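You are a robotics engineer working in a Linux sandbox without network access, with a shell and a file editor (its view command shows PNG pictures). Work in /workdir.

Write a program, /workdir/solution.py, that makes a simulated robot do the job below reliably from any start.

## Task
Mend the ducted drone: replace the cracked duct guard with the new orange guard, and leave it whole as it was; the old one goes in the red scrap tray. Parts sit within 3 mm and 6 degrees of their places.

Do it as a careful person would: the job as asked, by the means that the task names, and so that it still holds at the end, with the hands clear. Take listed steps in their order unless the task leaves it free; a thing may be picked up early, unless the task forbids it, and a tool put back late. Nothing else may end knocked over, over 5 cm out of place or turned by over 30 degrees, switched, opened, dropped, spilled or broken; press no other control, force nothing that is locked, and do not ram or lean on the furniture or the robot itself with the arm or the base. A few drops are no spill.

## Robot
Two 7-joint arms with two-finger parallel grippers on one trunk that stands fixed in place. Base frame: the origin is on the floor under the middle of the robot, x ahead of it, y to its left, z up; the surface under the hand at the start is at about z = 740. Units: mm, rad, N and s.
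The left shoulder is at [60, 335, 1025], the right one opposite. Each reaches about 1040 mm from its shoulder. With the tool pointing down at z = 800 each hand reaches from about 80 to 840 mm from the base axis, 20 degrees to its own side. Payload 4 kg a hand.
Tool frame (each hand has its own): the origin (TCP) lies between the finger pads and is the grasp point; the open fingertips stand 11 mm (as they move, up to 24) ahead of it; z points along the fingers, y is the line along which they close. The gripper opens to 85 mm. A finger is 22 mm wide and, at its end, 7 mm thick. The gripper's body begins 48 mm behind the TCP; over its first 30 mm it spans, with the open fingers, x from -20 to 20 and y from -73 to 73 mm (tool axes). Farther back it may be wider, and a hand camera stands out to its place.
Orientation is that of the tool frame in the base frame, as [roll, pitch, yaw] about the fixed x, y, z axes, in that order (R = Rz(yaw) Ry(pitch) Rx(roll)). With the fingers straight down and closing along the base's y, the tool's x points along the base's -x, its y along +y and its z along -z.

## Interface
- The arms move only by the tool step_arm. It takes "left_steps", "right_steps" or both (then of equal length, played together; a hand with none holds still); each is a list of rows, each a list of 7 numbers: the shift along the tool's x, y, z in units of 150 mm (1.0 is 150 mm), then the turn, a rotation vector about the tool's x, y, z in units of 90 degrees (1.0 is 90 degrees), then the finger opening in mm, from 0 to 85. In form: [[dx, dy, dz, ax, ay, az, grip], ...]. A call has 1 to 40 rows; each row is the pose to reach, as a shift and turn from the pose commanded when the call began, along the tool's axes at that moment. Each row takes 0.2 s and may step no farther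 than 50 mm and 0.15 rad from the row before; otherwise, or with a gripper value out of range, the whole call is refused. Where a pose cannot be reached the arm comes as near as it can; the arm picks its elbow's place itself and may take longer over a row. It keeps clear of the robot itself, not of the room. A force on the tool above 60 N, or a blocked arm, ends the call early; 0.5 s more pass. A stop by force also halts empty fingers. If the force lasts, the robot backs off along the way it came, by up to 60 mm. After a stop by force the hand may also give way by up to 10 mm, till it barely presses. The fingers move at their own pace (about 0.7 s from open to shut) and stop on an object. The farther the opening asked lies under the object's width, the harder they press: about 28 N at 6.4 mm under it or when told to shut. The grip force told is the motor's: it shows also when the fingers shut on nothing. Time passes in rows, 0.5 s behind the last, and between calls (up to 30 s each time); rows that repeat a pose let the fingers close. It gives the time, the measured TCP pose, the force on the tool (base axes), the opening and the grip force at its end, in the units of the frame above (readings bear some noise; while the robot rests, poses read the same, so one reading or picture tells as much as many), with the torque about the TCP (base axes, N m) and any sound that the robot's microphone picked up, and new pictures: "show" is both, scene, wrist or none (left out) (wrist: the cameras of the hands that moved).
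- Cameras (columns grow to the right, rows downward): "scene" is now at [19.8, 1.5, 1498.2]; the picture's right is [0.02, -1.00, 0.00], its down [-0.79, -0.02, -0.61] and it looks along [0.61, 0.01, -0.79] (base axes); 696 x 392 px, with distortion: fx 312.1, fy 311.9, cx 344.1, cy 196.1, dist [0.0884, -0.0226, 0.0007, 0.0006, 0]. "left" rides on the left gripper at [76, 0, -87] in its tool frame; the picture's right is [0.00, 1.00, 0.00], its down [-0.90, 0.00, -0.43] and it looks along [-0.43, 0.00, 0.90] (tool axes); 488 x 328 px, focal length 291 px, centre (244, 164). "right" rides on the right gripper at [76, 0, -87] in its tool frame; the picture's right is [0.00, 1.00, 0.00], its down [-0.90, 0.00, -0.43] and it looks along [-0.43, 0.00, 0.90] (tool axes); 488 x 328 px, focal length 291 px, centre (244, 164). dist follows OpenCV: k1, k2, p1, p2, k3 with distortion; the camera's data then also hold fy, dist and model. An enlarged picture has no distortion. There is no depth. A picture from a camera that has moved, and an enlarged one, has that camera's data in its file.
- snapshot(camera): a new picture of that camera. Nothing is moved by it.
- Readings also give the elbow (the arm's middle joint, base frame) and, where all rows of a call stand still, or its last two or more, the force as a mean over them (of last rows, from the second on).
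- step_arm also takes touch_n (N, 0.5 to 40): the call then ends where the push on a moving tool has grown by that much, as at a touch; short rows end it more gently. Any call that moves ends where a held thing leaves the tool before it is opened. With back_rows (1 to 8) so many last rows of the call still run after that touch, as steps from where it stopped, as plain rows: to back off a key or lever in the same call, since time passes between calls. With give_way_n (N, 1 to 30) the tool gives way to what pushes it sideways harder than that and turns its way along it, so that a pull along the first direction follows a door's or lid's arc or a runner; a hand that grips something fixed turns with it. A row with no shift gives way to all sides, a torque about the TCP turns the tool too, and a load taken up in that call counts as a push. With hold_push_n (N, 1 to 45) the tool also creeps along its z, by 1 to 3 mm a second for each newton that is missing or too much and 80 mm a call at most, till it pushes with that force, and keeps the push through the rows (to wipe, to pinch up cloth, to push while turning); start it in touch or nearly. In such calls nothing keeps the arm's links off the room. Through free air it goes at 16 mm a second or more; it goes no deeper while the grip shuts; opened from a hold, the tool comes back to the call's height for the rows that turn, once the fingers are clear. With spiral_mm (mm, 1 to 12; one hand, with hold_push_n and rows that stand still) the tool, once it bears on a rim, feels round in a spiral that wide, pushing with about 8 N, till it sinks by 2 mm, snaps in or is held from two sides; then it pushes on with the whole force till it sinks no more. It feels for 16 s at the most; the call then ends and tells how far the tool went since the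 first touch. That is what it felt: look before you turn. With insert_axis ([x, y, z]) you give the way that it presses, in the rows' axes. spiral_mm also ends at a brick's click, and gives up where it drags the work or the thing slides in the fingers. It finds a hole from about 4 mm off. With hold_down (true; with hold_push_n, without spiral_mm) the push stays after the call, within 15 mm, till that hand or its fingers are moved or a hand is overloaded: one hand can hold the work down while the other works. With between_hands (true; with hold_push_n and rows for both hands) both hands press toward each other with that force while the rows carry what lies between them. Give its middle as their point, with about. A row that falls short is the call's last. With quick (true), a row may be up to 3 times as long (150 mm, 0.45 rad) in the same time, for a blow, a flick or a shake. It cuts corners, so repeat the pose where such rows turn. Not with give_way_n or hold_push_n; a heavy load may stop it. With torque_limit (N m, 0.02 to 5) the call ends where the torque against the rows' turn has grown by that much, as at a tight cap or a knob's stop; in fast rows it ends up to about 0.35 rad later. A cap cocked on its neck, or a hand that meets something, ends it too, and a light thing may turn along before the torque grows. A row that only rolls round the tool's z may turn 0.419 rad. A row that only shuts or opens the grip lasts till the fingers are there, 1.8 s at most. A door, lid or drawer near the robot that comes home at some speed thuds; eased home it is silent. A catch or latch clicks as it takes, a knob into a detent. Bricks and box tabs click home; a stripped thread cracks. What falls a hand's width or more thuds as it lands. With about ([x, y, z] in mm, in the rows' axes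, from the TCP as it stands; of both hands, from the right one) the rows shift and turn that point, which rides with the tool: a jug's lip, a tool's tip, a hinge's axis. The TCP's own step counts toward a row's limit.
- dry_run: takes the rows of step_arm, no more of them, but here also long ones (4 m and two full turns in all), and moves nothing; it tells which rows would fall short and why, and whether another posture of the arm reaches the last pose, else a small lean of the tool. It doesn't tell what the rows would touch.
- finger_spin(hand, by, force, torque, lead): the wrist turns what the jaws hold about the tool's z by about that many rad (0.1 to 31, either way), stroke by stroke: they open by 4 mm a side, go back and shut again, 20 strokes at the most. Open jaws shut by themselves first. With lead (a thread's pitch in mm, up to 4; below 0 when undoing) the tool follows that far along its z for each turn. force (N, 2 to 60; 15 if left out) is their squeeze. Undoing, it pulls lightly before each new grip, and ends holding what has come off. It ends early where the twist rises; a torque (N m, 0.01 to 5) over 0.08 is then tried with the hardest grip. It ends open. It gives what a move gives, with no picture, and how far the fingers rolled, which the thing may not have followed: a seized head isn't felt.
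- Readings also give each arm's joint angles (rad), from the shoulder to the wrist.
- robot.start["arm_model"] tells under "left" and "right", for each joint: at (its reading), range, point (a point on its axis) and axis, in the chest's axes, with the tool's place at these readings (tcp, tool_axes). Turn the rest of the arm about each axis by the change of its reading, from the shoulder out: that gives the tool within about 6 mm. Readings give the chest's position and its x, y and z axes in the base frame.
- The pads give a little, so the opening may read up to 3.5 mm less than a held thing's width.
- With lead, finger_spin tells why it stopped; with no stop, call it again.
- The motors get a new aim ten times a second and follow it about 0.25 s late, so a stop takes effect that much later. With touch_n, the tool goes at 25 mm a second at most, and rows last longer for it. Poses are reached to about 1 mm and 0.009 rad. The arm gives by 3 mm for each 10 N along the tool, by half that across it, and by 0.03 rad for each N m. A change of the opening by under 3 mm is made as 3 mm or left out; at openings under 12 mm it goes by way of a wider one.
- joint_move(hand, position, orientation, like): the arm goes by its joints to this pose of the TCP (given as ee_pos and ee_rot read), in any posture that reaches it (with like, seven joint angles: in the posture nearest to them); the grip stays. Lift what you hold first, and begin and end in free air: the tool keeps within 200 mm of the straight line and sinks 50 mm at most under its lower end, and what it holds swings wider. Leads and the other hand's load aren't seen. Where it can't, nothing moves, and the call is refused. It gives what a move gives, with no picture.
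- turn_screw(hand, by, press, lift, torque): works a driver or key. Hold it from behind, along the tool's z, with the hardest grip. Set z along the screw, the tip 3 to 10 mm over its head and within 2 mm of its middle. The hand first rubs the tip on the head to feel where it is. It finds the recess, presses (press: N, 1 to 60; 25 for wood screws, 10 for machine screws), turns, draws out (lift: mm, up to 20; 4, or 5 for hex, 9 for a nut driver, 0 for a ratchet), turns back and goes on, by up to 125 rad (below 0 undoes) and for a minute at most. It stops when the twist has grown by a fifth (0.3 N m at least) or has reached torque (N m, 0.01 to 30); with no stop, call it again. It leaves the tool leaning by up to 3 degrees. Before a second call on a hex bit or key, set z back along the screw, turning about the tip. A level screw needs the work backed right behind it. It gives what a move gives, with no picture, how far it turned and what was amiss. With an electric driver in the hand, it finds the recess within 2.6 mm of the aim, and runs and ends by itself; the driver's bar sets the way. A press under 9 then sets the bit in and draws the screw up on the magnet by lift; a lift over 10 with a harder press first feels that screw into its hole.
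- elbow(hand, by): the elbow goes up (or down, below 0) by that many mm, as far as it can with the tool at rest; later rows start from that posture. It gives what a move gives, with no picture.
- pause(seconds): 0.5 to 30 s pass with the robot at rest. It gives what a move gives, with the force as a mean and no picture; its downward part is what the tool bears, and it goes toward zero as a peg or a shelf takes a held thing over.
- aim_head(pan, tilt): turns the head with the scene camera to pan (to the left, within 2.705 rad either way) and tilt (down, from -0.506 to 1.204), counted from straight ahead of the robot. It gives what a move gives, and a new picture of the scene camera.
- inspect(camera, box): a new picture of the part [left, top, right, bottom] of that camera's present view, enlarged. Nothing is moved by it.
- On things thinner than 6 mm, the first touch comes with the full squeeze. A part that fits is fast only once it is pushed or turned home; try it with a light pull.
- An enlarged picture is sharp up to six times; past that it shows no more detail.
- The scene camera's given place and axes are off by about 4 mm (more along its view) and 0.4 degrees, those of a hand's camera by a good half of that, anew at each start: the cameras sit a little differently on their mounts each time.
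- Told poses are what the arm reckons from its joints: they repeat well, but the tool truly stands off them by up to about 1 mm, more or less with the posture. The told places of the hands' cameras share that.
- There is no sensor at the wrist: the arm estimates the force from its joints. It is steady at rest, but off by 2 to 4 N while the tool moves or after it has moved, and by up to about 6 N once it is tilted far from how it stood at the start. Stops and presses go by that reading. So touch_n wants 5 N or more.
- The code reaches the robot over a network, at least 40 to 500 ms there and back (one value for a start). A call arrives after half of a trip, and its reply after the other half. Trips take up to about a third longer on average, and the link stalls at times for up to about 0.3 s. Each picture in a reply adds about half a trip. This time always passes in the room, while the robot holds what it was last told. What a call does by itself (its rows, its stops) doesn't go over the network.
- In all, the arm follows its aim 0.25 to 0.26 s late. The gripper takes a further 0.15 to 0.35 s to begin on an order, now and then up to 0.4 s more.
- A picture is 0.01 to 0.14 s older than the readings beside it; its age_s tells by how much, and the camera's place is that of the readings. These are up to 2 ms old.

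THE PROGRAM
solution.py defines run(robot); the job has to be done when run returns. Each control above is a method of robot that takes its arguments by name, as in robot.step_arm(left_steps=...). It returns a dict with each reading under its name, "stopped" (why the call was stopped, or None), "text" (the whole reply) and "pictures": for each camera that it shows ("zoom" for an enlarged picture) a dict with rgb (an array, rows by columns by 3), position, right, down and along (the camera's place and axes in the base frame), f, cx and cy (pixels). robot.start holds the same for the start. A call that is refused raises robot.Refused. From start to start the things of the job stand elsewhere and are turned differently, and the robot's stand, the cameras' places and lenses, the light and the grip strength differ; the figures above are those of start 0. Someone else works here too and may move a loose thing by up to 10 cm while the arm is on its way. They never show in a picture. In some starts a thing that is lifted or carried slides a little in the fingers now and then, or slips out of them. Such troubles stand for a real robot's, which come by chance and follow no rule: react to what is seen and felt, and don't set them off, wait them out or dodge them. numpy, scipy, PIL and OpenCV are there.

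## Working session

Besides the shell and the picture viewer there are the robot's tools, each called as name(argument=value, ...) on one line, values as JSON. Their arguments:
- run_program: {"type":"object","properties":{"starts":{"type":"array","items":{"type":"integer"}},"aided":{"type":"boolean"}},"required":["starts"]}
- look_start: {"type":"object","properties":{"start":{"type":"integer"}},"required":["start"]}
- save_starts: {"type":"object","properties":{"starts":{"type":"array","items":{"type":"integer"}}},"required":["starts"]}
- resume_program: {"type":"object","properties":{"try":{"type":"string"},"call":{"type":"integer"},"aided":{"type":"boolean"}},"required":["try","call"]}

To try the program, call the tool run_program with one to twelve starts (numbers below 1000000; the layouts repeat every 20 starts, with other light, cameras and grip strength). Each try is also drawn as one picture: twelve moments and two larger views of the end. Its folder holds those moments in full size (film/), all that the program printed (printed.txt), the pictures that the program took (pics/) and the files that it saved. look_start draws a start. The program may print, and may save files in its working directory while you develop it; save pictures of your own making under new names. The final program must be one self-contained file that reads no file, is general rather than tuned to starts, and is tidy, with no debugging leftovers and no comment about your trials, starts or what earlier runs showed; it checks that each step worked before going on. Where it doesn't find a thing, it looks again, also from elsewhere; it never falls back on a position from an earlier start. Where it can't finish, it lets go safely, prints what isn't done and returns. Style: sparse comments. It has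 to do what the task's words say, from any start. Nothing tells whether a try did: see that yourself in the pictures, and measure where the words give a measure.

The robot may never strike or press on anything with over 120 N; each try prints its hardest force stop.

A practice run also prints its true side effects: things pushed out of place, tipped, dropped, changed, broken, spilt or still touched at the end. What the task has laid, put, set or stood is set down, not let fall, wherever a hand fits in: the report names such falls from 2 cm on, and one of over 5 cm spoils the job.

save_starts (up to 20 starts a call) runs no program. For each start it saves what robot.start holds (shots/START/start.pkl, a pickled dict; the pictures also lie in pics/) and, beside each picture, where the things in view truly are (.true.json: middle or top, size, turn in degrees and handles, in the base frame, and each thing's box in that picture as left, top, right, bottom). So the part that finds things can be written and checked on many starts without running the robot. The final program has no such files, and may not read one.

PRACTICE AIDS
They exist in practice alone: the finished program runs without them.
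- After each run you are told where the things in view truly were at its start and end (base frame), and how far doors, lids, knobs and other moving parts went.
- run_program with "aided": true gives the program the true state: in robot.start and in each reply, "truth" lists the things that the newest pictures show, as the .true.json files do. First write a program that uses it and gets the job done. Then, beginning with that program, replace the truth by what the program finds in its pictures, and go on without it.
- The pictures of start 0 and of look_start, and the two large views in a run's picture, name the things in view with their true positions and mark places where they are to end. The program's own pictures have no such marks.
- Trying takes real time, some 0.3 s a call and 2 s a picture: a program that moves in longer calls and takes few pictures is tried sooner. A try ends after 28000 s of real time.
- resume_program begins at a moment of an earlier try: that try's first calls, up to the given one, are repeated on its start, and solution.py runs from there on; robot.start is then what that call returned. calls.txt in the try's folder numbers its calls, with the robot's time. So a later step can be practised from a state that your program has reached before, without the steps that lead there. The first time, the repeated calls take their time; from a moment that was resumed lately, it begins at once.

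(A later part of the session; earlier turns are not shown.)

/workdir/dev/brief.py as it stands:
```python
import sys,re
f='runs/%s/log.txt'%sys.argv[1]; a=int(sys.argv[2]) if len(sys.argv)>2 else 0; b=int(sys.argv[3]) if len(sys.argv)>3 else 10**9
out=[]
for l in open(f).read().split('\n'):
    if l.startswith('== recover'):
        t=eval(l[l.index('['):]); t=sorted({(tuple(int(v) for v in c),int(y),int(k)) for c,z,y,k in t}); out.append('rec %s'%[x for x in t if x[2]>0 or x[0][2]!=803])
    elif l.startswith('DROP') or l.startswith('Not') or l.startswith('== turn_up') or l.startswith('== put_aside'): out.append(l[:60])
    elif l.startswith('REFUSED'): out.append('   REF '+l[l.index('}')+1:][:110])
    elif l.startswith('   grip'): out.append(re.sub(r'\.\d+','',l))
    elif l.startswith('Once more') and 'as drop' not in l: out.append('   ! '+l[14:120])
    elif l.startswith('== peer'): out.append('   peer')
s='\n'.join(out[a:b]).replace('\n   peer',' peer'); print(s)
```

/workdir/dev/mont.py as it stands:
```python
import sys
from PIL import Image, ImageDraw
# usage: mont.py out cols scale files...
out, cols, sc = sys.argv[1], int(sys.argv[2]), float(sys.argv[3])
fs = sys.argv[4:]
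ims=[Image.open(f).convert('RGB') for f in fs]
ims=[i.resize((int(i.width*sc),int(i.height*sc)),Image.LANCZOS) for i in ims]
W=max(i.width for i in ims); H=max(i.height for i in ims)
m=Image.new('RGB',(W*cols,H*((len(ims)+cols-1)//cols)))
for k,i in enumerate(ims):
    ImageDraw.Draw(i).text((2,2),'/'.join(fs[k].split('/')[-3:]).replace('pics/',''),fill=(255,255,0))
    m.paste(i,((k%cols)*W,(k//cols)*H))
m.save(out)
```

```bash
cd /workdir; for s in 60 61 62 63 64 65; do echo "---- $s"; python dev/brief.py 028_start$s | cut -c1-170 | sed 's/\( peer\)\{4,\}/ peer×many/' | head -48; done
```

```text
---- 60
DROP green propeller f=0.46 [-60.0, -75.0, 44.0]
rec [((389, 95, 748), -91, 0), ((525, -75, 797), -106, 59)] peer×many
   grip main [526, -54, 810, -126, 37] part [523, -77, 786, -104, 59] blocked 63 1s
   ! the right hand has met something
rec [((389, 95, 748), -91, 0), ((527, -74, 797), -103, 68)] peer×many
   ! the green propeller is not to be seen
rec [((389, 95, 748), -91, 0), ((528, -75, 797), -99, 69)] peer×many
   ! the green propeller is not to be seen
rec [((389, 95, 748), -91, 0), ((528, -75, 797), -99, 69)] peer peer peer
   grip over [524, -84, 811, -105, 4] part [524, -79, 787, 153, 69] blocked 89 0s
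   ! the fingers met something on their way to the green propeller
rec [((389, 95, 748), -91, 0), ((527, -75, 796), -97, 65)] peer×many
   grip over [525, -85, 812, -106, 3] part [525, -79, 787, 152, 69] blocked 87 0s
   ! the fingers met something on their way to the green propeller
rec [((389, 95, 748), -91, 0), ((528, -75, 796), -97, 65)] peer×many
   ! the green propeller is not to be seen
rec [((389, 95, 748), -91, 0), ((527, -74, 797), -99, 69)] peer×many
   grip over [524, -84, 812, -106, 3] part [524, -79, 787, -100, 69] blocked 87 1s
   ! the fingers met something on their way to the green propeller
rec [((389, 95, 748), -91, 0), ((527, -75, 796), -98, 65)] peer×many
   grip over [524, -86, 811, -107, 26] part [525, -79, 787, 152, 69] blocked 117 1s
   ! the fingers met something on their way to the green propeller
Not done, as the green propeller could not be brought to its
---- 61
DROP canopy f=0.43 [-79.0, -12.0, 49.0]
rec [((365, 9, 754), -37, 0)] peer peer
   grip main [364, 9, 772, -126, 0] part [364, 9, 739, 53, 0] blocked 0 0s
DROP green propeller f=0.16 [8.0, -19.0, 45.0]
rec [((385, 24, 748), -90, 0), ((575, -35, 809), -90, 0)] peer
   grip main [573, -29, 832, -29, 0] part [574, -28, 800, 30, 0] blocked 0 0s
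DROP cracked guard f=0.44 [-2.0, -109.0, 61.0]
rec [((564, -144, 786), -84, 15)] peer
   grip main [558, -105, 815, -83, 14] part [563, -141, 773, 5, 14] blocked 0 0s
DROP orange guard f=0.48 [-33.0, 157.0, 58.0]
rec [((529, 148, 760), 127, 0)] peer
   grip main [493, 121, 778, 36, 0] part [529, 147, 746, 36, 0] blocked 0 0s
DROP green propeller f=0.75 [-13.0, -2.0, 45.0]
rec [((385, 24, 748), -90, 0), ((556, -21, 814), -86, 9)] peer
   grip main [551, -15, 837, -26, 8] part [555, -13, 806, 34, 8] blocked 0 0s
DROP white propeller f=0.72 [-84.0, -60.0, 43.0]
rec [((448, -92, 746), 94, 151)] peer
   grip over [427, -105, 772, 36, 20] part [450, -95, 756, -153, 151] blocked 0 0s
== turn_up right white propeller
rec [((369, -74, 748), 131, 0)] peer
   grip main [372, -78, 770, -68, 0] part [373, -78, 738, 11, 0] blocked 0 0s
---- 62
DROP white propeller f=0.22 [-77.0, -64.0, 45.0]
rec [((540, -143, 748), -84, 180)] peer
   grip over [514, -125, 768, -23, 17] part [539, -136, 755, 35, 178] blocked 0 0s
== turn_up right white propeller
rec [((491, -160, 748), -105, 0)] peer
   grip main [492, -153, 771, -24, 0] part [493, -152, 739, 15, 0] blocked 0 0s
DROP green propeller f=0.21 [-17.0, -24.0, 44.0]
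rec [((480, 54, 748), -90, 0), ((653, -90, 813), -90, 0)] peer
   grip main [653, -82, 833, -29, 0] part [653, -82, 801, 30, 0] blocked 0 0s
DROP cracked guard f=0.65 [0.0, -163.0, 61.0]
rec [((672, -227, 778), -86, 10)] peer
   grip main [669, -185, 804, -85, 9] part [672, -224, 765, 4, 9] blocked 0 0s
DROP orange guard f=0.44 [-39.0, 172.0, 60.0]
rec [((629, 110, 760), 127, 0)] peer
   grip main [592, 81, 778, 37, 0] part [628, 109, 747, 37, 0] blocked 0 0s
DROP white propeller f=0.54 [-73.0, -72.0, 41.0]
rec [((482, -196, 748), -90, 0), ((551, -152, 749), -29, 155)] peer
   grip over [539, -131, 767, -88, 19] part [544, -151, 752, -29, 153] blocked 20 0s
== turn_up right white propeller
rec [((441, -281, 753), 165, 137), ((482, -196, 748), -90, 0)] peer×many
   ! the right arm does not reach far enough
rec [((441, -281, 753), 165, 137), ((482, -196, 748), -90, 0)] peer peer peer
   ! the right arm does not reach far enough
rec [((441, -281, 753), 165, 137), ((482, -196, 748), -90, 0)] peer
   REF  it found no way there; nothing moved
   REF  it found no way there; nothing moved
   REF  it found no way there; nothing moved
   REF  it found no way there; nothing moved
   REF  it found no way there; nothing moved
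   REF  it found no way there; nothing moved
   REF  it found no way there; nothing moved
   REF  it found no way there; nothing moved
   ! the right arm does not reach far enough
rec [((441, -281, 753), 165, 137), ((482, -196, 748), -90, 0)] peer peer peer
   ! the right arm does not reach far enough
rec [((441, -281, 753), 165, 137), ((482, -196, 748), -90, 0)] peer
   ! the right arm does not reach far enough
rec [((441, -281, 753), 165, 137), ((482, -196, 748), -90, 0)] peer
   REF  it found no way there; nothing moved
   REF  it found no way there; nothing moved
   REF  it found no way there; nothing moved
   REF  it found no way there; nothing moved
   REF  it found no way there; nothing moved
   ! the right arm does not reach far enough
rec [((441, -281, 753), 165, 137), ((482, -196, 748), -90, 0)] peer
   ! the right arm does not reach far enough
Not done, as the white propeller could not be brought to its
---- 63
DROP canopy f=0.09 [-17.0, 2.0, 49.0]
rec [((547, 93, 821), -83, 5)] peer
   grip main [544, 92, 840, 7, 5] part [547, 93, 807, 7, 5] blocked 0 0s
DROP cracked guard f=0.43 [8.0, -109.0, 59.0]
rec [((577, -24, 790), -94, 15)] peer
   grip main [579, 14, 820, -93, 14] part [576, -20, 778, -3, 14] blocked 0 0s
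DROP orange guard f=0.50 [-51.0, 127.0, 59.0]
rec [((503, 212, 766), -165, 5)] peer
   grip main [458, 202, 785, 14, 4] part [502, 211, 754, 14, 4] blocked 0 0s
DROP green propeller f=0.92 [27.0, -51.0, 45.0]
rec [((379, 186, 748), -90, 0), ((599, 32, 811), -93, 10)] peer
   grip main [602, 39, 834, 27, 9] part [597, 37, 802, 27, 9] blocked 0 0s
DROP green propeller f=0.45 [-126.0, 78.0, 44.0]
rec [((428, 159, 748), -82, 0)] peer
   grip main [426, 165, 770, 38, 0] part [426, 165, 738, 38, 0] blocked 0 0s
---- 64
DROP canopy f=0.64 [-111.0, -12.0, 49.0]
rec [((558, -72, 762), -94, 0)] peer
   grip main [558, -73, 780, -3, 1] part [558, -73, 747, -3, 1] blocked 0 0s
DROP green propeller f=0.39 [-99.0, -38.0, 44.0]
rec [((539, -106, 748), 5, 180)] peer
   grip over [521, -131, 766, 64, 18] part [533, -106, 754, 4, 179] blocked 0 0s
== turn_up right green propeller
rec [((480, -201, 748), 46, 0)] peer
   grip main [476, -206, 771, -34, 0] part [476, -206, 739, 46, 0] blocked 0 0s
   ! the green propeller does not lie as it seemed to
rec [((415, -260, 748), 42, 0)] peer
   grip main [411, -264, 770, -37, 0] part [411, -264, 738, 42, 0] blocked 0 0s
DROP green propeller f=0.55 [-107.0, -10.0, 45.0]
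rec [((491, -225, 748), 30, 0), ((563, -76, 756), -90, 0)] peer
   grip main [564, -70, 778, -9, 0] part [564, -70, 746, 30, 0] blocked 0 0s
DROP white propeller f=0.42 [-80.0, 1.0, 43.0]
rec [((491, -162, 748), -93, 0), ((566, -46, 753), -121, 133)] peer
   grip over [581, -45, 777, 171, 5] part [564, -41, 760, -13, 132] blocked 77 0s
   ! the right hand has met something
rec [((491, -162, 748), -93, 0), ((566, -46, 753), -121, 133)] peer
   grip over [579, -45, 777, 169, 23] part [564, -41, 760, -14, 132] blocked 72 0s
== turn_up right white propeller
rec [((462, -122, 748), 41, 0), ((492, -163, 748), -95, 0)] peer
   grip main [457, -127, 770, -39, 0] part [457, -127, 738, 40, 0] blocked 0 0s
DROP orange guard f=0.51 [-47.0, 106.0, 61.0]
rec [((613, 47, 781), 127, 13)] peer
   grip main [577, 24, 804, 35, 12] part [615, 43, 769, 35, 12] blocked 0 0s
DROP white propeller f=0.33 [-158.0, -25.0, 43.0]
rec [((492, -163, 748), -95, 0), ((540, -83, 748), 112, 180)] peer
   grip over [565, -92, 764, 172, 0] part [543, -89, 754, -7, 179] blocked 0 0s
   ! the fingers met something on their way to the white propeller
rec [((492, -163, 748), -95, 0), ((540, -83, 748), 112, 180)] peer
   grip over [565, -92, 765, 172, 0] part [543, -89, 755, -7, 179] blocked 0 0s
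   ! the fingers met something on their way to the white propeller
rec [((492, -163, 748), -95, 0), ((540, -83, 748), 112, 180)] peer
   grip over [528, -109, 765, 52, 12] part [544, -89, 753, -7, 179] blocked 35 0s
   ! the fingers met something on their way to the white propeller
rec [((492, -163, 748), -95, 0), ((540, -83, 748), 112, 180)] peer
   grip over [533, -64, 766, -68, 18] part [543, -89, 754, -7, 179] blocked 66 1s
   ! the fingers met something on their way to the white propeller
rec [((492, -163, 748), -95, 0), ((540, -83, 748), 112, 180)] peer
   grip over [536, -70, 766, -67, 5] part [543, -89, 755, -7, 179] blocked 60 0s
   ! the fingers met something on their way to the white propeller
rec [((492, -163, 748), -95, 0), ((540, -83, 748), 112, 180)] peer
   grip over [528, -109, 766, 52, 12] part [543, -89, 754, -7, 179] blocked 35 1s
== turn_up right white propeller
rec [((492, -163, 748), -95, 0), ((503, -8, 748), -111, 180)] peer
   grip over [490, 17, 767, -51, 12] part [506, -2, 755, 8, 179] blocked 0 0s
---- 65
DROP white propeller f=0.65 [-128.0, -3.0, 45.0]
rec [((541, -21, 749), -80, 12)] peer
   grip main [534, -19, 772, -21, 11] part [539, -13, 741, 38, 11] blocked 0 0s
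DROP cracked guard f=0.39 [7.0, -99.0, 60.0]
rec [((671, -127, 790), -90, 15)] peer
   grip main [670, -90, 818, -89, 14] part [670, -126, 776, 0, 14] blocked 0 0s
DROP orange guard f=0.43 [-43.0, 139.0, 61.0]
rec [((623, 128, 783), -62, 17)] peer
   grip main [580, 111, 801, 27, 16] part [625, 124, 770, 27, 16] blocked 0 0s
DROP white propeller f=0.45 [-113.0, 11.0, 42.0]
rec [((498, 6, 748), -89, 0), ((557, -6, 756), -90, 0)] peer
   grip main [556, -0, 779, -10, 2] part [555, -1, 747, 29, 2] blocked 0 0s
   REF  it found no way there; nothing moved
   REF  it found no way there; nothing moved
   REF  it found no way there; nothing moved
   REF  it found no way there; nothing moved
   ! the right arm does not reach far enough
rec [((498, 6, 748), -89, 0), ((696, 21, 850), -91, 1)]
== put_aside right white propeller peer
   grip main [426, -28, 769, -30, 0] part [426, -28, 737, 29, 0] blocked 0 0s
   REF  it found no way there; nothing moved
   REF  it found no way there; nothing moved
   REF  it found no way there; nothing moved
   REF  it found no way there; nothing moved
   ! the right arm does not reach far enough
rec [((498, 6, 748), -89, 0), ((697, 21, 850), -90, 3)]
== put_aside right white propeller peer
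   grip main [425, -28, 770, -9, 0] part [425, -28, 738, 30, 0] blocked 0 0s
   REF  it found no way there; nothing moved
   REF  it found no way there; nothing moved
   REF  it found no way there; nothing moved
   REF  it found no way there; nothing moved
   ! the right arm does not reach far enough
rec [((498, 6, 748), -89, 0), ((693, 21, 849), -91, 1)]
== put_aside right white propeller peer
   grip main [426, -28, 771, -70, 0] part [426, -28, 739, 29, 0] blocked 0 0s
   REF  it found no way there; nothing moved
   REF  it found no way there; nothing moved
   REF  it found no way there; nothing moved
   REF  it found no way there; nothing moved
   ! the right arm does not reach far enough
rec [((498, 6, 748), -89, 0), ((693, 21, 849), -91, 2)]
== put_aside right white propeller peer
   grip main [423, -27, 772, -50, 5] part [424, -29, 739, 29, 0] blocked 0 0s
   REF  it found no way there; nothing moved
   REF  it found no way there; nothing moved
   REF  it found no way there; nothing moved
   REF  it found no way there; nothing moved
```

```bash
cd /workdir && cat dev/drops.py; for d in runs/*/; do if [ -f $d/log.txt ]; then n=$(grep -c "left the tool" $d/log.txt); m=$(grep -c "^DROP" $d/log.txt); echo "$(basename $d) $n $m"; fi; done | awk '{split($1,a,"_"); r[a[1]]+=1; s[a[1]]+=$2; t[a[1]]+=$3} END{for(k in r) print k, "runs",r[k],"slips",s[k],"injected",t[k]}' | sort
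```

```text
import sys,re,glob
for f in sorted(glob.glob('runs/%s_*/log.txt'%sys.argv[1])):
    print('---',f.split('/')[1])
    L=open(f).read().split('\n'); last=None
    for i,l in enumerate(L):
        if l.startswith('DROP'): print(' ',l)
        elif l.startswith('Once more') and 'as drop' not in l: print('     !',l[14:90])
        elif l.startswith('== recover'):
            t=eval(l[l.index('['):]); t=sorted({(tuple(int(v) for v in c),int(y),int(k)) for c,z,y,k in t})
            t=[x for x in t if x[2]>0 or x[0][2] not in (803,)] or t
            if t!=last: print('     ',t)
            last=t
015 runs 12 slips 0 injected 0
016 runs 2 slips 0 injected 0
017 runs 2 slips 0 injected 0
018 runs 12 slips 25 injected 0
020 runs 8 slips 47 injected 17
021 runs 12 slips 3 injected 0
022 runs 4 slips 0 injected 3
024 runs 2 slips 2 injected 0
025 runs 4 slips 2 injected 5
026 runs 2 slips 0 injected 13
027 runs 4 slips 2 injected 15
028 runs 6 slips 0 injected 32
```

```bash
cd /workdir && L=runs/028_start62/log.txt; a=$(grep -n "== turn_up right white" $L | tail -1 | cut -d: -f1); sed -n "$((a-8)),\$p" $L | grep -v "q=0.[0-2]" | cut -c1-200 | head -70
```

```text
#281 t=595.7 step_ r rows=10 p=[523.6, -137.7, 814.8] F=[-0.8, 0.5, 1.4] op=24.4 gf=0.1 el=[274.0, -234.0, 1374.0] j7=1.431 
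   m113 @282 white propeller+0 q=0.84 [542.21, -151.7, 755.99, -28.82, 154.37] step=[-1.59, -0.33, -4.11, -0.45, -1.36, 0.35] TRUE [551.0, -152.0] z=728.0 yaw=-29.0 tilt=155 (1.1s)
#283 t=597.8 step_ r rows=1 p=[526.1, -137.0, 809.2] F=[-1.7, 1.3, 0.5] op=24.4 gf=0.0 el=[283.0, -237.0, 1370.0] j7=1.442 
#284 t=600.6 step_ r rows=10 p=[537.4, -131.8, 771.0] F=[-2.2, 0.9, 1.0] op=24.4 gf=0.1 el=[315.0, -229.0, 1344.0] j7=1.443 
#285 t=601.5 step_ r rows=1 p=[537.4, -131.6, 771.3] F=[-2.0, 1.0, 1.0] op=24.4 gf=0.1 el=[315.0, -229.0, 1344.0] j7=1.443 
#286 t=603.7 step_ r rows=6 p=[537.4, -131.6, 771.3] F=[-1.3, 1.7, 1.2] op=0.8 gf=23.3 el=[315.0, -229.0, 1344.0] j7=1.443 
#287 t=606.8 step_ r rows=12 p=[537.4, -131.7, 778.9] F=[-0.4, 1.0, -0.4] op=0.8 gf=24.1 el=[310.0, -230.0, 1348.0] j7=1.438 
#288 t=608.2 step_ r rows=4 p=[537.5, -131.4, 793.1] F=[-0.5, 0.9, -1.4] op=0.8 gf=23.8 el=[299.0, -231.0, 1357.0] j7=1.429 
== turn_up right white propeller
#289 t=610.2 step_ r rows=4 p=[537.0, -131.8, 940.7] F=[-2.1, 1.4, 0.2] op=0.8 gf=24.0 el=[204.0, -255.0, 1413.0] j7=1.346 
#290 t=620.2 joint r rows=0 p=[478.3, -275.8, 939.8] F=[0.9, 1.4, -2.0] op=0.8 gf=23.9 el=[346.0, -193.0, 1302.0] j7=-1.545 
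#291 t=622.7 step_ r rows=9 p=[477.4, -275.1, 809.7] F=[0.0, 0.4, 1.3] op=0.8 gf=23.7 el=[390.0, -174.0, 1235.0] j7=-1.655 
#292 t=625.3 step_ r rows=10 p=[477.5, -275.0, 789.7] F=[0.8, -0.3, 1.0] op=0.8 gf=24.2 el=[396.0, -171.0, 1222.0] j7=-1.665 
#293 t=627.6 step_ r rows=6 p=[477.5, -275.0, 789.7] F=[0.6, -0.1, 1.2] op=24.0 gf=0.0 el=[396.0, -171.0, 1222.0] j7=-1.665 
#294 t=630.4 step_ r rows=11 p=[500.4, -236.3, 835.1] F=[0.0, -0.6, -0.7] op=24.0 gf=0.0 el=[389.0, -158.0, 1224.0] j7=-1.62 
#295 t=631.7 step_ r rows=3 p=[499.7, -236.9, 931.1] F=[1.1, -1.5, -1.5] op=24.0 gf=0.0 el=[363.0, -173.0, 1271.0] j7=-1.555 
#296 t=644.9 joint r rows=0 p=[400.5, -379.7, 999.7] F=[-0.2, 0.2, 1.3] op=24.0 gf=0.1 el=[117.0, -346.0, 1441.0] j7=2.756 
== recover white propeller [([441.0, -281.0, 753.0], [730.0, 777.0], 165.0, 137), ([482.0, -196.0, 748.0], [740.0, 756.0], -90.0, 0), ([441.0, -281.0, 753.0], [730.0, 777.0], 165.0, 137), ([482.0, -19
== search white propeller
== peer white propeller 
#299 t=647.7 step_ r rows=5 p=[425.3, -273.4, 988.9] F=[-0.2, 0.8, -0.4] op=85.2 gf=0.1 el=[150.0, -337.0, 1436.0] j7=2.936 
   m114 @300 white propeller+0 q=0.54 [546.96, -283.43, 753.05, -64.46, 57.55] step=[98.94, -10.87, -23.66, -49.83, 33.71, -64.46] TRUE [441.0, -281.0] z=730.0 yaw=165.0 tilt=137 (9.3s)
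   m116 @300 white propeller+0 q=0.41 [527.61, -256.35, 784.79, 117.86, 55.23] step=[79.4, 15.93, 8.35, -44.55, -35.62, 117.86] TRUE [482.0, -196.0] z=740.0 yaw=-90.0 tilt=0 (4.4s)
   m117 @300 white propeller+0 q=0.53 [552.86, -230.69, 744.16, 68.08, 57.86] step=[104.86, 41.87, -32.58, 52.28, -32.14, 0.45] TRUE [482.0, -196.0] z=740.0 yaw=-90.0 tilt=0 (4.6s)
   m118 @300 white propeller+0 q=0.55 [547.71, -278.16, 751.83, 151.41, 57.8] step=[99.71, -5.62, -24.9, 16.43, 32.2, -179.64] TRUE [482.0, -196.0] z=740.0 yaw=-90.0 tilt=0 (3.6s)
#301 t=669.4 step_ r rows=6 p=[536.6, -317.9, 909.4] F=[-0.4, 0.0, -0.1] op=85.2 gf=0.1 el=[275.0, -373.0, 1384.0] j7=2.962 
#303 t=671.0 step_ r rows=3 p=[536.5, -237.5, 909.5] F=[-0.2, 0.2, 1.0] op=85.2 gf=0.0 el=[288.0, -346.0, 1378.0] j7=2.752 
   m121 @304 white propeller+0 q=0.31 [542.05, -284.63, 771.26, 51.41, 55.16] step=[10.37, -7.11, -5.17, 41.38, 40.41, 51.41] TRUE [441.0, -281.0] z=730.0 yaw=165.0 tilt=137 (6.3s)
   m123 @304 white propeller+0 q=0.33 [536.84, -296.13, 780.41, 113.19, 69.42] step=[6.08, -18.37, 2.22, -30.73, -46.53, 113.19] TRUE [441.0, -281.0] z=730.0 yaw=165.0 tilt=137 (6.4s)
   m125 @304 white propeller+0 q=0.33 [536.19, -258.56, 782.01, 128.84, 69.64] step=[5.45, 19.22, 3.8, 23.44, 20.36, 180.1] TRUE [482.0, -196.0] z=740.0 yaw=-90.0 tilt=0 (7.9s)
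   m126 @304 white propeller+0 q=0.33 [540.93, -258.67, 785.68, 124.84, 110.61] step=[1.58, 0.77, -0.28, -0.45, 0.05, -3.25] TRUE [482.0, -196.0] z=740.0 yaw=-90.0 tilt=0 (2.3s)
== peer white propeller 
#305 t=691.9 step_ r rows=4 p=[510.3, -131.2, 987.8] F=[0.6, 0.8, 0.2] op=85.2 gf=0.1 el=[265.0, -303.0, 1391.0] j7=2.552 
   m129 @306 white propeller+0 q=0.45 [539.22, -223.38, 781.98, 69.59, 71.63] step=[6.87, -92.22, 3.51, -27.02, 46.08, 69.59] TRUE [482.0, -196.0] z=740.0 yaw=-90.0 tilt=0 (5.1s)
   m130 @306 white propeller+0 q=0.41 [538.05, -225.07, 785.0, 44.5, 70.47] step=[5.65, -93.94, 6.67, 18.43, -19.53, -0.42] TRUE [482.0, -196.0] z=740.0 yaw=-90.0 tilt=0 (9.7s)
   m131 @306 white propeller+0 q=0.41 [534.27, -205.43, 786.78, 103.97, 69.03] step=[1.8, -74.39, 8.64, 52.99, 20.97, 178.87] TRUE [482.0, -196.0] z=740.0 yaw=-90.0 tilt=0 (8.8s)
   m132 @306 white propeller+0 q=0.35 [555.48, -228.02, 767.22, 70.19, 102.18] step=[10.97, -15.62, 4.83, 1.88, 6.03, -11.26] TRUE [482.0, -196.0] z=740.0 yaw=-90.0 tilt=0 (0.9s)
#307 t=714.3 step_ r rows=6 p=[546.7, -263.3, 910.2] F=[-0.4, 1.5, -0.6] op=85.2 gf=0.1 el=[291.0, -358.0, 1376.0] j7=2.812 
#309 t=715.6 step_ r rows=2 p=[546.6, -184.1, 909.2] F=[-0.2, 0.0, -0.4] op=85.2 gf=0.1 el=[305.0, -319.0, 1367.0] j7=2.648 
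   m133 @310 white propeller+0 q=0.36 [548.49, -235.54, 754.97, 74.11, 70.82] step=[-8.17, -12.94, -27.01, 2.48, -9.9, 2.31] TRUE [482.0, -196.0] z=740.0 yaw=-90.0 tilt=0 (3.6s)
   m134 @310 white propeller+0 q=0.31 [549.56, -228.55, 753.07, 52.39, 58.76] step=[8.19, -4.26, -23.78, 43.97, 43.89, 52.39] TRUE [482.0, -196.0] z=740.0 yaw=-90.0 tilt=0 (8.0s)
   m136 @310 white propeller+0 q=0.31 [549.0, -221.75, 753.74, 70.09, 71.04] step=[8.36, 2.45, -24.66, -25.57, 41.15, 70.09] TRUE [482.0, -196.0] z=740.0 yaw=-90.0 tilt=0 (6.4s)
   m137 @310 white propeller+0 q=0.41 [548.77, -246.19, 754.9, -60.29, 67.97] step=[7.98, -21.58, -23.1, -34.04, -22.03, 0.67] TRUE [482.0, -196.0] z=740.0 yaw=-90.0 tilt=0 (3.0s)
   m138 @310 white propeller+0 q=0.38 [540.3, -236.3, 775.91, 118.7, 67.77] step=[-0.5, -11.65, -2.07, 35.77, 22.23, -179.01] TRUE [482.0, -196.0] z=740.0 yaw=-90.0 tilt=0 (6.2s)
== peer white propeller 
#311 t=736.9 step_ r rows=5 p=[386.0, -272.4, 988.1] F=[1.0, 1.6, -0.3] op=85.2 gf=0.0 el=[116.0, -349.0, 1441.0] j7=2.887 
   m140 @312 white propeller+0 q=0.36 [540.81, -224.0, 752.53, -77.5, 59.32] step=[132.91, 48.45, -24.38, -56.94, 20.7, -77.5] TRUE [482.0, -196.0] z=740.0 yaw=-90.0 tilt=0 (7.6s)
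   m142 @312 white propeller+0 q=0.44 [536.14, -237.28, 758.57, 35.84, 57.92] step=[128.11, 34.54, -18.18, -55.77, 50.04, 35.84] TRUE [482.0, -196.0] z=740.0 yaw=-90.0 tilt=0 (8.4s)
   m143 @312 white propeller+0 q=0.50 [534.39, -283.14, 777.24, -53.3, 126.79] step=[113.21, -10.68, -8.55, 39.23, 36.79, 180.43] TRUE [441.0, -281.0] z=730.0 yaw=165.0 tilt=137 (7.8s)
   m145 @312 white propeller+0 q=0.61 [548.47, -283.23, 749.3, -58.31, 52.52] step=[23.93, -19.29, -0.54, 0.44, 0.54, 5.89] TRUE [441.0, -281.0] z=730.0 yaw=165.0 tilt=137 (1.2s)
#313 t=759.2 step_ r rows=6 p=[533.4, -321.2, 909.6] F=[0.2, -0.7, 0.0] op=85.2 gf=0.0 el=[274.0, -388.0, 1383.0] j7=2.915 
#315 t=760.4 step_ r rows=2 p=[532.5, -241.6, 909.7] F=[-0.4, -1.3, 0.2] op=85.2 gf=0.1 el=[286.0, -352.0, 1379.0] j7=2.737 
   m147 @316 white propeller+0 q=0.31 [547.84, -264.18, 756.14, 48.86, 57.65] step=[20.55, 18.05, -20.57, 39.77, 45.87, 48.86] TRUE [482.0, -196.0] z=740.0 yaw=-90.0 tilt=0 (7.0s)
   m149 @316 white propeller+0 q=0.36 [546.69, -286.96, 759.03, 119.77, 65.95] step=[19.94, -4.93, -18.71, -39.03, -49.68, 119.77] TRUE [441.0, -281.0] z=730.0 yaw=165.0 tilt=137 (6.3s)
   m150 @316 white propeller+0 q=0.35 [546.24, -290.78, 760.09, -60.47, 66.78] step=[19.54, -8.57, -17.75, -34.32, -23.22, -0.48] TRUE [441.0, -281.0] z=730.0 yaw=165.0 tilt=137 (5.7s)
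   m151 @316 white propeller+0 q=0.36 [546.32, -286.52, 759.87, 120.76, 65.91] step=[19.57, -4.49, -17.86, 32.46, 24.09, 178.08] TRUE [441.0, -281.0] z=730.0 yaw=165.0 tilt=137 (5.8s)
#317 t=780.5 step_ r rows=1 p=[532.4, -242.0, 930.6] F=[0.3, 0.6, -1.2] op=85.2 gf=0.0 el=[277.0, -354.0, 1385.0] j7=2.751 
#318 t=782.5 joint r rows=0 p=[399.5, -379.4, 1000.5] F=[0.2, 1.5, -0.5] op=85.2 gf=0.1 el=[116.0, -345.0, 1442.0] j7=2.761 
== peer white propeller 
#320 t=787.4 step_ r rows=7 p=[507.4, -124.8, 988.5] F=[-0.6, 0.6, 0.1] op=85.2 gf=0.1 el=[253.0, -280.0, 1396.0] j7=2.615 
   m154 @321 white propeller+0 q=0.37 [552.58, -210.25, 751.58, -42.73, 56.67] step=[24.16, -86.72, -25.03, -37.68, 46.04, -42.73] TRUE [482.0, -196.0] z=740.0 yaw=-90.0 tilt=0 (3.7s)
   m155 @321 white propeller+0 q=0.37 [543.45, -29.92, 775.33, -66.43, 119.35] step=[1.39, 93.04, -9.59, -53.36, 34.78, -66.43] TRUE [482.0, -196.0] z=740.0 yaw=-90.0 tilt=0 (4.5s)
   m156 @321 white propeller+0 q=0.47 [544.69, -209.45, 758.0, 81.1, 68.62] step=[17.06, -86.39, -20.08, -23.18, 22.12, 81.1] TRUE [482.0, -196.0] z=740.0 yaw=-90.0 tilt=0 (7.1s)
   m157 @321 white propeller+0 q=0.45 [545.93, -184.33, 771.54, 61.55, 110.48] step=[3.35, -61.28, -12.26, -33.05, 20.48, 179.82] TRUE [482.0, -196.0] z=740.0 yaw=-90.0 tilt=0 (9.2s)
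   m158 @321 white propeller+0 q=0.48 [544.21, -205.56, 759.12, 121.65, 69.95] step=[16.64, -82.55, -19.14, 28.97, 20.05, 179.88] TRUE [482.0, -196.0] z=740.0 yaw=-90.0 tilt=0 (4.5s)
   m159 @321 white propeller+0 q=0.35 [549.84, -207.34, 760.79, 138.1, 109.45] step=[-1.13, 1.42, -0.13, 0.34, -0.53, 12.36] TRUE [482.0, -196.0] z=740.0 yaw=-90.0 tilt=0 (1.2s)
#322 t=809.6 step_ r rows=6 p=[543.5, -239.3, 909.6] F=[0.2, 0.2, 0.6] op=85.2 gf=0.0 el=[288.0, -326.0, 1379.0] j7=2.848 
#324 t=811.6 step_ r rows=2 p=[543.7, -160.8, 909.4] F=[0.0, 1.0, 0.0] op=85.2 gf=0.0 el=[296.0, -285.0, 1370.0] j7=2.702 
   m160 @325 white propeller+0 q=0.38 [547.49, -216.42, 757.58, 113.28, 67.99] step=[-10.97, 2.91, -1.54, 2.83, 8.75, -4.99] TRUE [482.0, -196.0] z=740.0 yaw=-90.0 tilt=0 (2.7s)
   m161 @325 white propeller+0 q=0.30 [545.69, -218.41, 761.26, 52.83, 55.48] step=[8.07, -17.84, -15.2, 41.51, 40.82, 52.83] TRUE [482.0, -196.0] z=740.0 yaw=-90.0 tilt=0 (3.3s)
```

```bash
cd /workdir && R=runs/028_start62; python dev/mont.py /tmp/a.png 3 0.9 $R/m113.jpg $R/m114.jpg $R/m115.jpg $R/m139.jpg $R/m141.jpg $R/m145.jpg; L=$R/log.txt; grep -n -B3 "does not reach far" $L | grep "^[0-9]*-#\|== " | cut -c1-250 | head -8; grep -n "m115 \|m139 \|m141 " $L | cut -c1-200
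```

```text
497-#334 t=880.7 step_ r rows=1 p=[137.8, -437.5, 940.7] F=[1.1, -0.1, -1.4] op=85.2 gf=0.2 el=[239.0, -164.0, 1367.0] j7=-1.192 
498-#335 t=885.6 joint r rows=0 p=[137.6, -417.0, 970.1] F=[-0.4, 0.6, 0.4] op=85.2 gf=0.0 el=[-56.0, -206.0, 1410.0] j7=-2.288 
499-#336 t=887.0 step_ r rows=5 p=[136.9, -417.4, 927.6] F=[-0.1, 1.2, 1.2] op=85.2 gf=0.1 el=[-10.0, -211.0, 1422.0] j7=-2.162  right hand out of reach, approached as far as the arm can: row 4 (row 4: joint 4 at its end (1 is at the shoulder); short
542-#353 t=981.0 step_ r rows=12 p=[209.6, -334.3, 974.9] F=[-0.3, 0.6, 0.2] op=85.2 gf=0.0 el=[1.0, -123.0, 1386.0] j7=-2.327  right hand out of reach, approached as far as the arm can: row 11 (row 11: the arm would meet the robot's body; short by 3
543-#354 t=984.2 joint r rows=0 p=[141.0, -363.5, 1048.9] F=[1.3, 0.5, 0.1] op=85.2 gf=0.1 el=[-152.0, -247.0, 1379.0] j7=-2.744 
544-#355 t=985.4 step_ r rows=5 p=[140.4, -363.7, 1018.8] F=[-1.3, 0.5, 1.9] op=85.2 gf=0.0 el=[-146.0, -247.0, 1382.0] j7=-2.737  right hand out of reach, approached as far as the arm can: row 3 (row 3: the arm would meet the robot's body; short by 
575-#370 t=1031.8 step_ r rows=1 p=[123.5, -420.3, 966.5] F=[0.1, -0.1, -0.7] op=85.2 gf=0.0 el=[-104.0, -243.0, 1402.0] j7=-2.459  right hand out of reach, approached as far as the arm can: row 1 (row 1: the arm would meet the robot's body; short by
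576-#371 t=1032.9 step_ r rows=4 p=[123.5, -419.7, 955.3] F=[-0.4, -0.9, 0.7] op=85.2 gf=0.1 el=[-102.0, -253.0, 1405.0] j7=-2.475  right hand out of reach, approached as far as the arm can: row 2 (row 2: the arm would meet the robot's body; short by
416:   m115 @300 white propeller+0 q=0.00 [454.78, -272.5, 789.0, 0.0, 180.0] step=[0.0, 0.0, 0.0, 0.0, 0.0, 0.0] TRUE [441.0, -281.0] z=730.0 yaw=165.0 tilt=137 (8.5s)
446:   m139 @310 white propeller+0 q=0.00 [554.33, -246.13, 757.15, -60.29, 112.03] step=[0.0, 0.0, 0.0, 0.0, 0.0, 0.0] TRUE [482.0, -196.0] z=740.0 yaw=-90.0 tilt=0 (1.7s)
450:   m141 @312 white propeller+0 q=0.00 [414.78, -272.5, 789.0, 0.0, 180.0] step=[0.0, 0.0, 0.0, 0.0, 0.0, 0.0] TRUE [441.0, -281.0] z=730.0 yaw=165.0 tilt=137 (9.9s)
```

View /tmp/a.png

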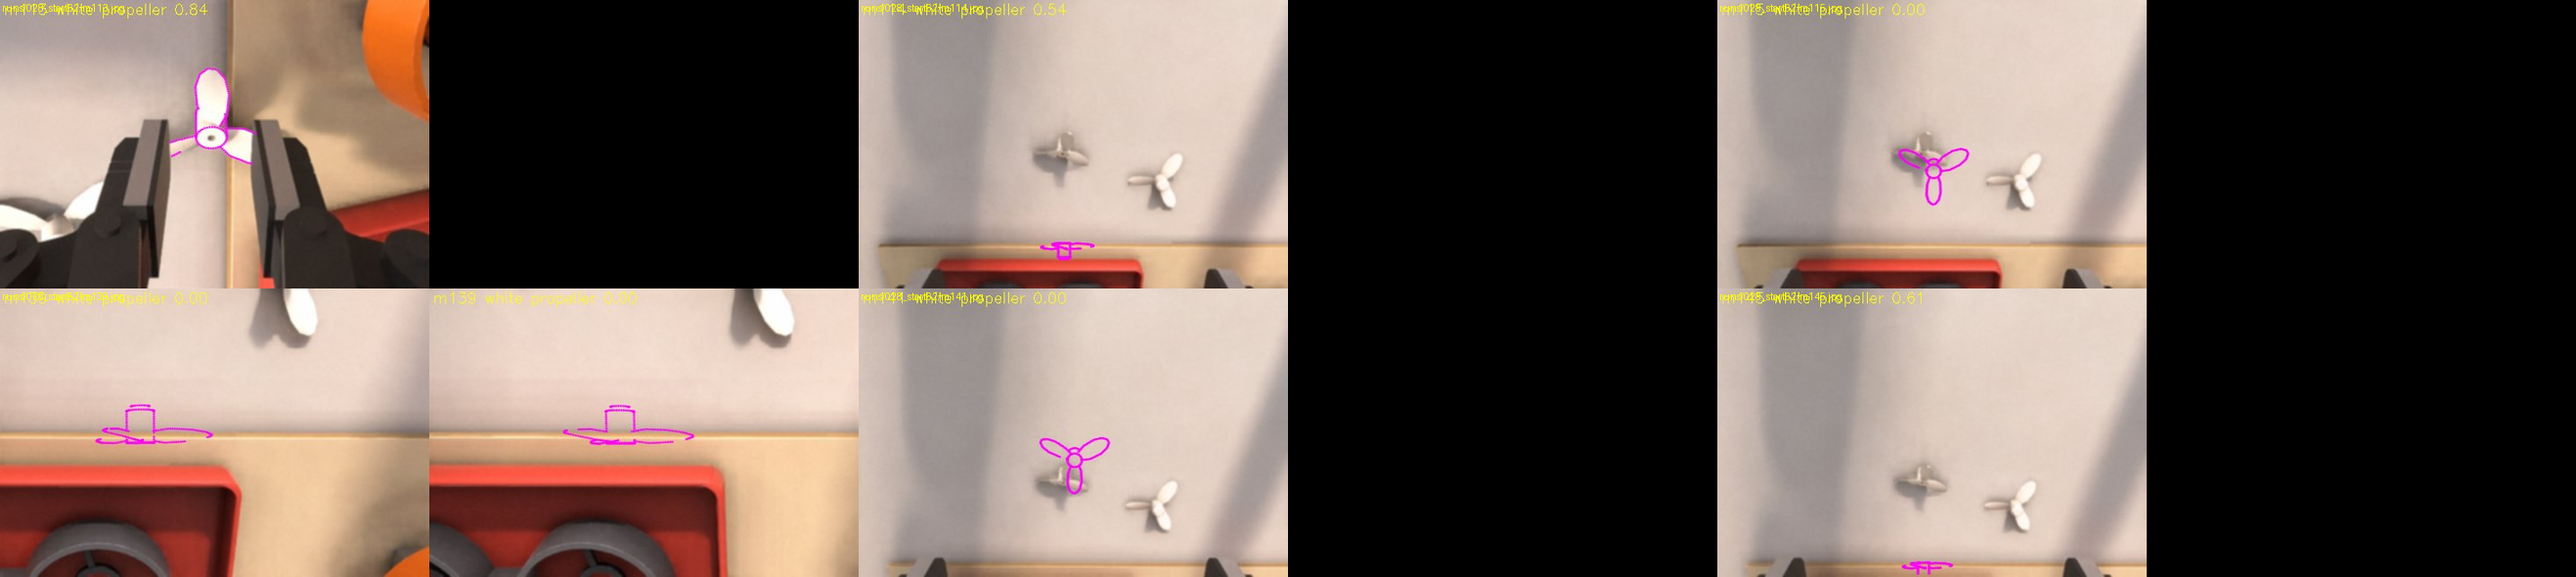

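```bash
cd /workdir && python dev/brief.py 028_start64 48 | cut -c1-170 | sed 's/\( peer\)\{4,\}/ peer×many/' | head -30; echo ----; python dev/brief.py 028_start65 | grep -v REF | cut -c1-170 | sed 's/\( peer\)\{4,\}/ peer×many/' | tail -n +28 | head -60
```

```text
   ! the fingers met something on their way to the white propeller
rec [((492, -163, 748), -95, 0), ((540, -83, 748), 112, 180)] peer
   grip over [533, -64, 766, -68, 18] part [543, -89, 754, -7, 179] blocked 66 1s
   ! the fingers met something on their way to the white propeller
rec [((492, -163, 748), -95, 0), ((540, -83, 748), 112, 180)] peer
   grip over [536, -70, 766, -67, 5] part [543, -89, 755, -7, 179] blocked 60 0s
   ! the fingers met something on their way to the white propeller
rec [((492, -163, 748), -95, 0), ((540, -83, 748), 112, 180)] peer
   grip over [528, -109, 766, 52, 12] part [543, -89, 754, -7, 179] blocked 35 1s
== turn_up right white propeller
rec [((492, -163, 748), -95, 0), ((503, -8, 748), -111, 180)] peer
   grip over [490, 17, 767, -51, 12] part [506, -2, 755, 8, 179] blocked 0 0s
== turn_up right white propeller
rec [((484, 53, 748), -101, 0), ((492, -163, 748), -95, 0)] peer
   grip main [486, 59, 771, -21, 0] part [486, 59, 739, 18, 0] blocked 0 0s
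DROP green propeller f=0.69 [-89.0, -21.0, 45.0]
rec [((587, -78, 756), 36, 0)] peer
   grip main [574, -81, 779, -4, 18] part [582, -82, 747, 35, 0] blocked 0 1s
DROP white propeller f=0.43 [-120.0, -75.0, 45.0]
rec [((516, -147, 748), -81, 0)] peer
   grip main [515, -141, 771, -21, 0] part [515, -141, 739, 38, 0] blocked 0 0s
DROP canopy f=0.91 [-18.0, -1.0, 48.0]
rec [((647, -61, 820), -94, 5)] peer
   grip main [645, -61, 839, -4, 4] part [648, -62, 806, -4, 4] blocked 0 0s
----
   grip main [423, -27, 772, -50, 5] part [424, -29, 739, 29, 0] blocked 0 0s
   ! the right arm does not reach far enough
rec [((498, 6, 748), -89, 0), ((697, 21, 850), -90, 1)]
== put_aside right white propeller peer
   grip main [425, -28, 772, -110, 0] part [425, -29, 740, 29, 0] blocked 0 0s
   ! the right arm does not reach far enough
rec [((498, 6, 748), -89, 0), ((679, 25, 889), 13, 0)]
== put_aside right white propeller peer
   grip main [422, -30, 772, 9, 4] part [424, -29, 739, 29, 1] blocked 0 0s
DROP green propeller f=0.40 [-115.0, -77.0, 42.0]
rec [((497, 86, 748), -90, 0), ((523, -106, 748), -34, 180)] peer
   grip over [532, -115, 764, 145, 6] part [515, -103, 754, -34, 179] blocked 0 0s
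== turn_up right green propeller
rec [((493, -125, 748), -116, 180), ((497, 86, 748), -90, 0)] peer
   grip over [480, -98, 766, -56, 12] part [494, -119, 754, 3, 179] blocked 0 0s
   ! the right hand has met something
rec [((493, -125, 748), -116, 180), ((497, 86, 748), -90, 0)] peer
   grip over [482, -144, 767, 63, 17] part [494, -120, 754, 3, 179] blocked 0 0s
== turn_up right green propeller
rec [((407, -101, 748), -153, 0), ((497, 86, 748), -90, 0)] peer
   grip main [411, -99, 771, -32, 1] part [411, -99, 739, -32, 1] blocked 0 0s
DROP green propeller f=0.90 [-58.0, 50.0, 44.0]
rec [((609, 27, 789), -93, 52)] peer×many
   ! the green propeller is not to be seen
rec [((609, 27, 789), -93, 52)] peer×many
   ! the green propeller is not to be seen
rec [((609, 27, 789), -93, 52)] peer×many
   grip over [590, 38, 806, 155, 19] part [602, 35, 784, 161, 52] blocked 118 1s
   ! the fingers met something on their way to the green propeller
rec [((609, 27, 788), -94, 57), ((609, 27, 788), -93, 58)] peer×many
   ! the green propeller is not to be seen
rec [((608, 27, 787), -99, 72)] peer×many
   ! the green propeller is not to be seen
rec [((608, 27, 787), -99, 72)] peer×many
   ! the green propeller is not to be seen
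rec [((608, 27, 787), -99, 72)] peer×many
   ! the green propeller is not to be seen
rec [((608, 27, 787), -99, 72)] peer×many
   ! the green propeller is not to be seen
Not done, as the green propeller could not be brought to its
```

```bash
cd /workdir && for p in "60 green propeller f=0.46" "65 green propeller f=0.90"; do set -- $p; L=runs/028_start$1/log.txt; a=$(grep -n "DROP $2 $3 $4" $L | cut -d: -f1); sed -n "$a,\$p" $L | grep "^   m\|^== peer\|grip " | head -16 | cut -c1-190; done
```

```text
== peer green propeller 
   m34 @86 green propeller+0 q=0.28 [534.1, -73.83, 763.92, -5.87, 49.43] step=[27.05, 15.68, -11.88, -42.11, 28.76, -5.87] TRUE [525.0, -75.0] z=772.0 yaw=-106.0 tilt=59 (4.6s)
   m35 @86 green propeller+0 q=0.27 [542.32, -73.31, 771.03, -15.27, 135.78] step=[26.34, 10.59, -15.7, -14.52, 42.24, -15.27] TRUE [525.0, -75.0] z=772.0 yaw=-106.0 tilt=59 (3.2s)
   m36 @86 green propeller+0 q=0.26 [543.09, -12.72, 806.53, 160.13, 96.59] step=[35.8, 79.05, 24.61, 7.42, 27.15, 160.13] TRUE [525.0, -75.0] z=772.0 yaw=-106.0 tilt=59 (3.4s)
   m37 @86 green propeller+0 q=0.27 [534.43, -73.75, 762.62, -5.84, 49.83] step=[27.43, 15.77, -13.22, -50.07, -40.17, 55.8] TRUE [525.0, -75.0] z=772.0 yaw=-106.0 tilt=59 (5.6s)
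   m38 @86 green propeller+0 q=0.32 [533.14, -76.76, 763.71, -108.21, 60.13] step=[24.44, 14.42, -13.3, 1.87, 29.87, -104.46] TRUE [525.0, -75.0] z=772.0 yaw=-106.0 tilt=59 (8.8s)
   m39 @86 green propeller+0 q=0.26 [532.84, -72.35, 770.35, -102.53, 121.27] step=[3.56, -1.34, 0.94, -0.62, 1.42, 2.87] TRUE [525.0, -75.0] z=772.0 yaw=-106.0 tilt=59 (1.8s)
   m40 @90 green propeller+0 q=0.40 [523.97, -78.02, 786.95, -105.8, 59.71] step=[4.06, -8.31, 23.24, -1.46, 0.33, -0.09] TRUE [525.0, -75.0] z=772.0 yaw=-106.0 tilt=59 (3.6s)
   m41 @90 green propeller+0 q=0.29 [522.61, -77.15, 786.64, 3.39, 57.27] step=[-4.25, -0.25, 9.96, -50.13, 32.49, 3.39] TRUE [525.0, -75.0] z=772.0 yaw=-106.0 tilt=59 (5.4s)
   m42 @90 green propeller+0 q=0.21 [528.13, -71.77, 790.69, -7.98, 129.8] step=[-4.62, -6.22, 4.57, -43.38, 28.28, -7.98] TRUE [525.0, -75.0] z=772.0 yaw=-106.0 tilt=59 (4.3s)
   m43 @90 green propeller+0 q=0.40 [523.99, -78.02, 786.91, 148.23, 59.68] step=[-3.43, -0.76, 9.95, -34.08, 25.72, 148.23] TRUE [525.0, -75.0] z=772.0 yaw=-106.0 tilt=59 (3.2s)
   m44 @90 green propeller+0 q=0.15 [525.67, -72.12, 776.67, 2.0, 116.61] step=[-6.84, -7.88, -7.91, 38.85, 26.61, -117.09] TRUE [525.0, -75.0] z=772.0 yaw=-106.0 tilt=59 (3.9s)
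   m45 @90 green propeller+0 q=0.40 [523.97, -78.02, 786.95, -105.81, 59.72] step=[-3.45, -0.75, 9.99, 0.22, 30.28, -105.38] TRUE [525.0, -75.0] z=772.0 yaw=-106.0 tilt=59 (3.3s)
   m46 @90 green propeller+0 q=0.32 [525.38, -73.02, 789.77, 148.24, 120.38] step=[0.07, -0.15, -0.07, -0.04, -0.06, 0.11] TRUE [525.0, -75.0] z=772.0 yaw=-106.0 tilt=59 (1.1s)
== peer green propeller 
   m47 @92 green propeller+0 q=0.69 [390.79, -38.43, 733.88, 29.81, 3.82] step=[-79.95, 45.61, -39.14, 1.58, -3.48, 29.81] TRUE [389.0, 95.0] z=740.0 yaw=-91.0 tilt=0 (5.6s)
== peer green propeller 
   m183 @553 green propeller+0 q=0.25 [601.88, 26.47, 833.24, 109.36, 72.14] step=[-5.48, -6.28, 54.69, 48.39, 62.49, 109.36] TRUE [609.0, 27.0] z=754.0 yaw=-93.0 tilt=52 (7.5s)
   m184 @553 green propeller+0 q=0.17 [650.95, -2.74, 800.66, 13.01, 121.66] step=[44.01, -47.03, 15.46, -48.55, -37.53, 13.01] TRUE [609.0, 27.0] z=754.0 yaw=-93.0 tilt=52 (5.1s)
   m185 @553 green propeller+0 q=0.26 [606.5, 25.82, 826.27, 150.36, 99.69] step=[0.37, -7.53, 43.92, 15.95, 52.23, 150.36] TRUE [609.0, 27.0] z=754.0 yaw=-93.0 tilt=52 (7.4s)
   m186 @553 green propeller+0 q=0.26 [621.5, 32.74, 803.22, 159.12, 82.33] step=[5.89, -13.18, 23.29, -34.83, -7.67, -121.75] TRUE [609.0, 27.0] z=754.0 yaw=-93.0 tilt=52 (4.9s)
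   m187 @553 green propeller+0 q=0.27 [610.03, 26.27, 819.68, 119.52, 101.32] step=[3.19, -6.55, 37.11, 23.22, -11.32, -125.9] TRUE [609.0, 27.0] z=754.0 yaw=-93.0 tilt=52 (3.3s)
   m188 @553 green propeller+0 q=0.24 [622.38, 29.9, 803.51, 123.14, 82.44] step=[-15.9, 0.95, 7.22, -7.95, 0.1, -3.68] TRUE [609.0, 27.0] z=754.0 yaw=-93.0 tilt=52 (0.9s)
== peer green propeller 
   m189 @555 green propeller+0 q=0.32 [641.84, 24.99, 755.3, 25.52, 57.28] step=[73.58, -8.26, -21.38, -29.78, 51.48, 25.52] TRUE [609.0, 27.0] z=754.0 yaw=-93.0 tilt=52 (5.3s)
   m190 @555 green propeller+0 q=0.22 [675.19, -26.53, 807.19, 31.19, 169.52] step=[103.76, -64.25, 18.32, 8.87, -5.59, 31.19] TRUE [715.0, -62.0] z=795.0 yaw=-90.0 tilt=0 (5.4s)
   m191 @555 green propeller+0 q=0.35 [640.43, -3.32, 832.77, 25.03, 91.28] step=[72.36, -49.75, 51.59, 1.29, 6.38, 25.03] TRUE [609.0, 27.0] z=754.0 yaw=-93.0 tilt=52 (4.5s)
   m192 @555 green propeller+0 q=0.28 [656.38, -4.2, 801.9, 166.37, 115.59] step=[86.05, -50.51, 17.45, -46.21, 25.59, -81.13] TRUE [609.0, 27.0] z=754.0 yaw=-93.0 tilt=52 (3.9s)
   m193 @555 green propeller+0 q=0.31 [654.99, -15.87, 803.88, 105.66, 131.35] step=[84.21, -49.08, 17.6, 14.95, -41.35, -96.35] TRUE [609.0, 27.0] z=754.0 yaw=-93.0 tilt=52 (6.6s)
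   m194 @555 green propeller+0 q=0.00 [642.96, -8.76, 832.64, 25.03, 88.72] step=[0.0, 0.0, 0.0, 0.0, 0.0, 0.0] TRUE [609.0, 27.0] z=754.0 yaw=-93.0 tilt=52 (0.5s)
   m195 @559 green propeller+0 q=0.15 [649.91, -3.63, 812.26, 16.36, 102.99] step=[8.46, -4.29, -20.51, 12.01, 11.35, -10.06] TRUE [609.0, 27.0] z=754.0 yaw=-93.0 tilt=52 (3.0s)
   m196 @559 green propeller+0 q=0.26 [683.05, -25.17, 792.34, 58.6, 32.91] step=[5.24, -1.37, 18.05, 9.69, 31.6, 58.6] TRUE [715.0, -62.0] z=795.0 yaw=-90.0 tilt=0 (4.2s)
```

```bash
cd /workdir && python dev/mont.py /tmp/a.png 2 0.85 runs/028_start60/m038.jpg runs/028_start60/m040.jpg runs/028_start65/m183.jpg runs/028_start60/m047.jpg
```

```text
(no output)
```

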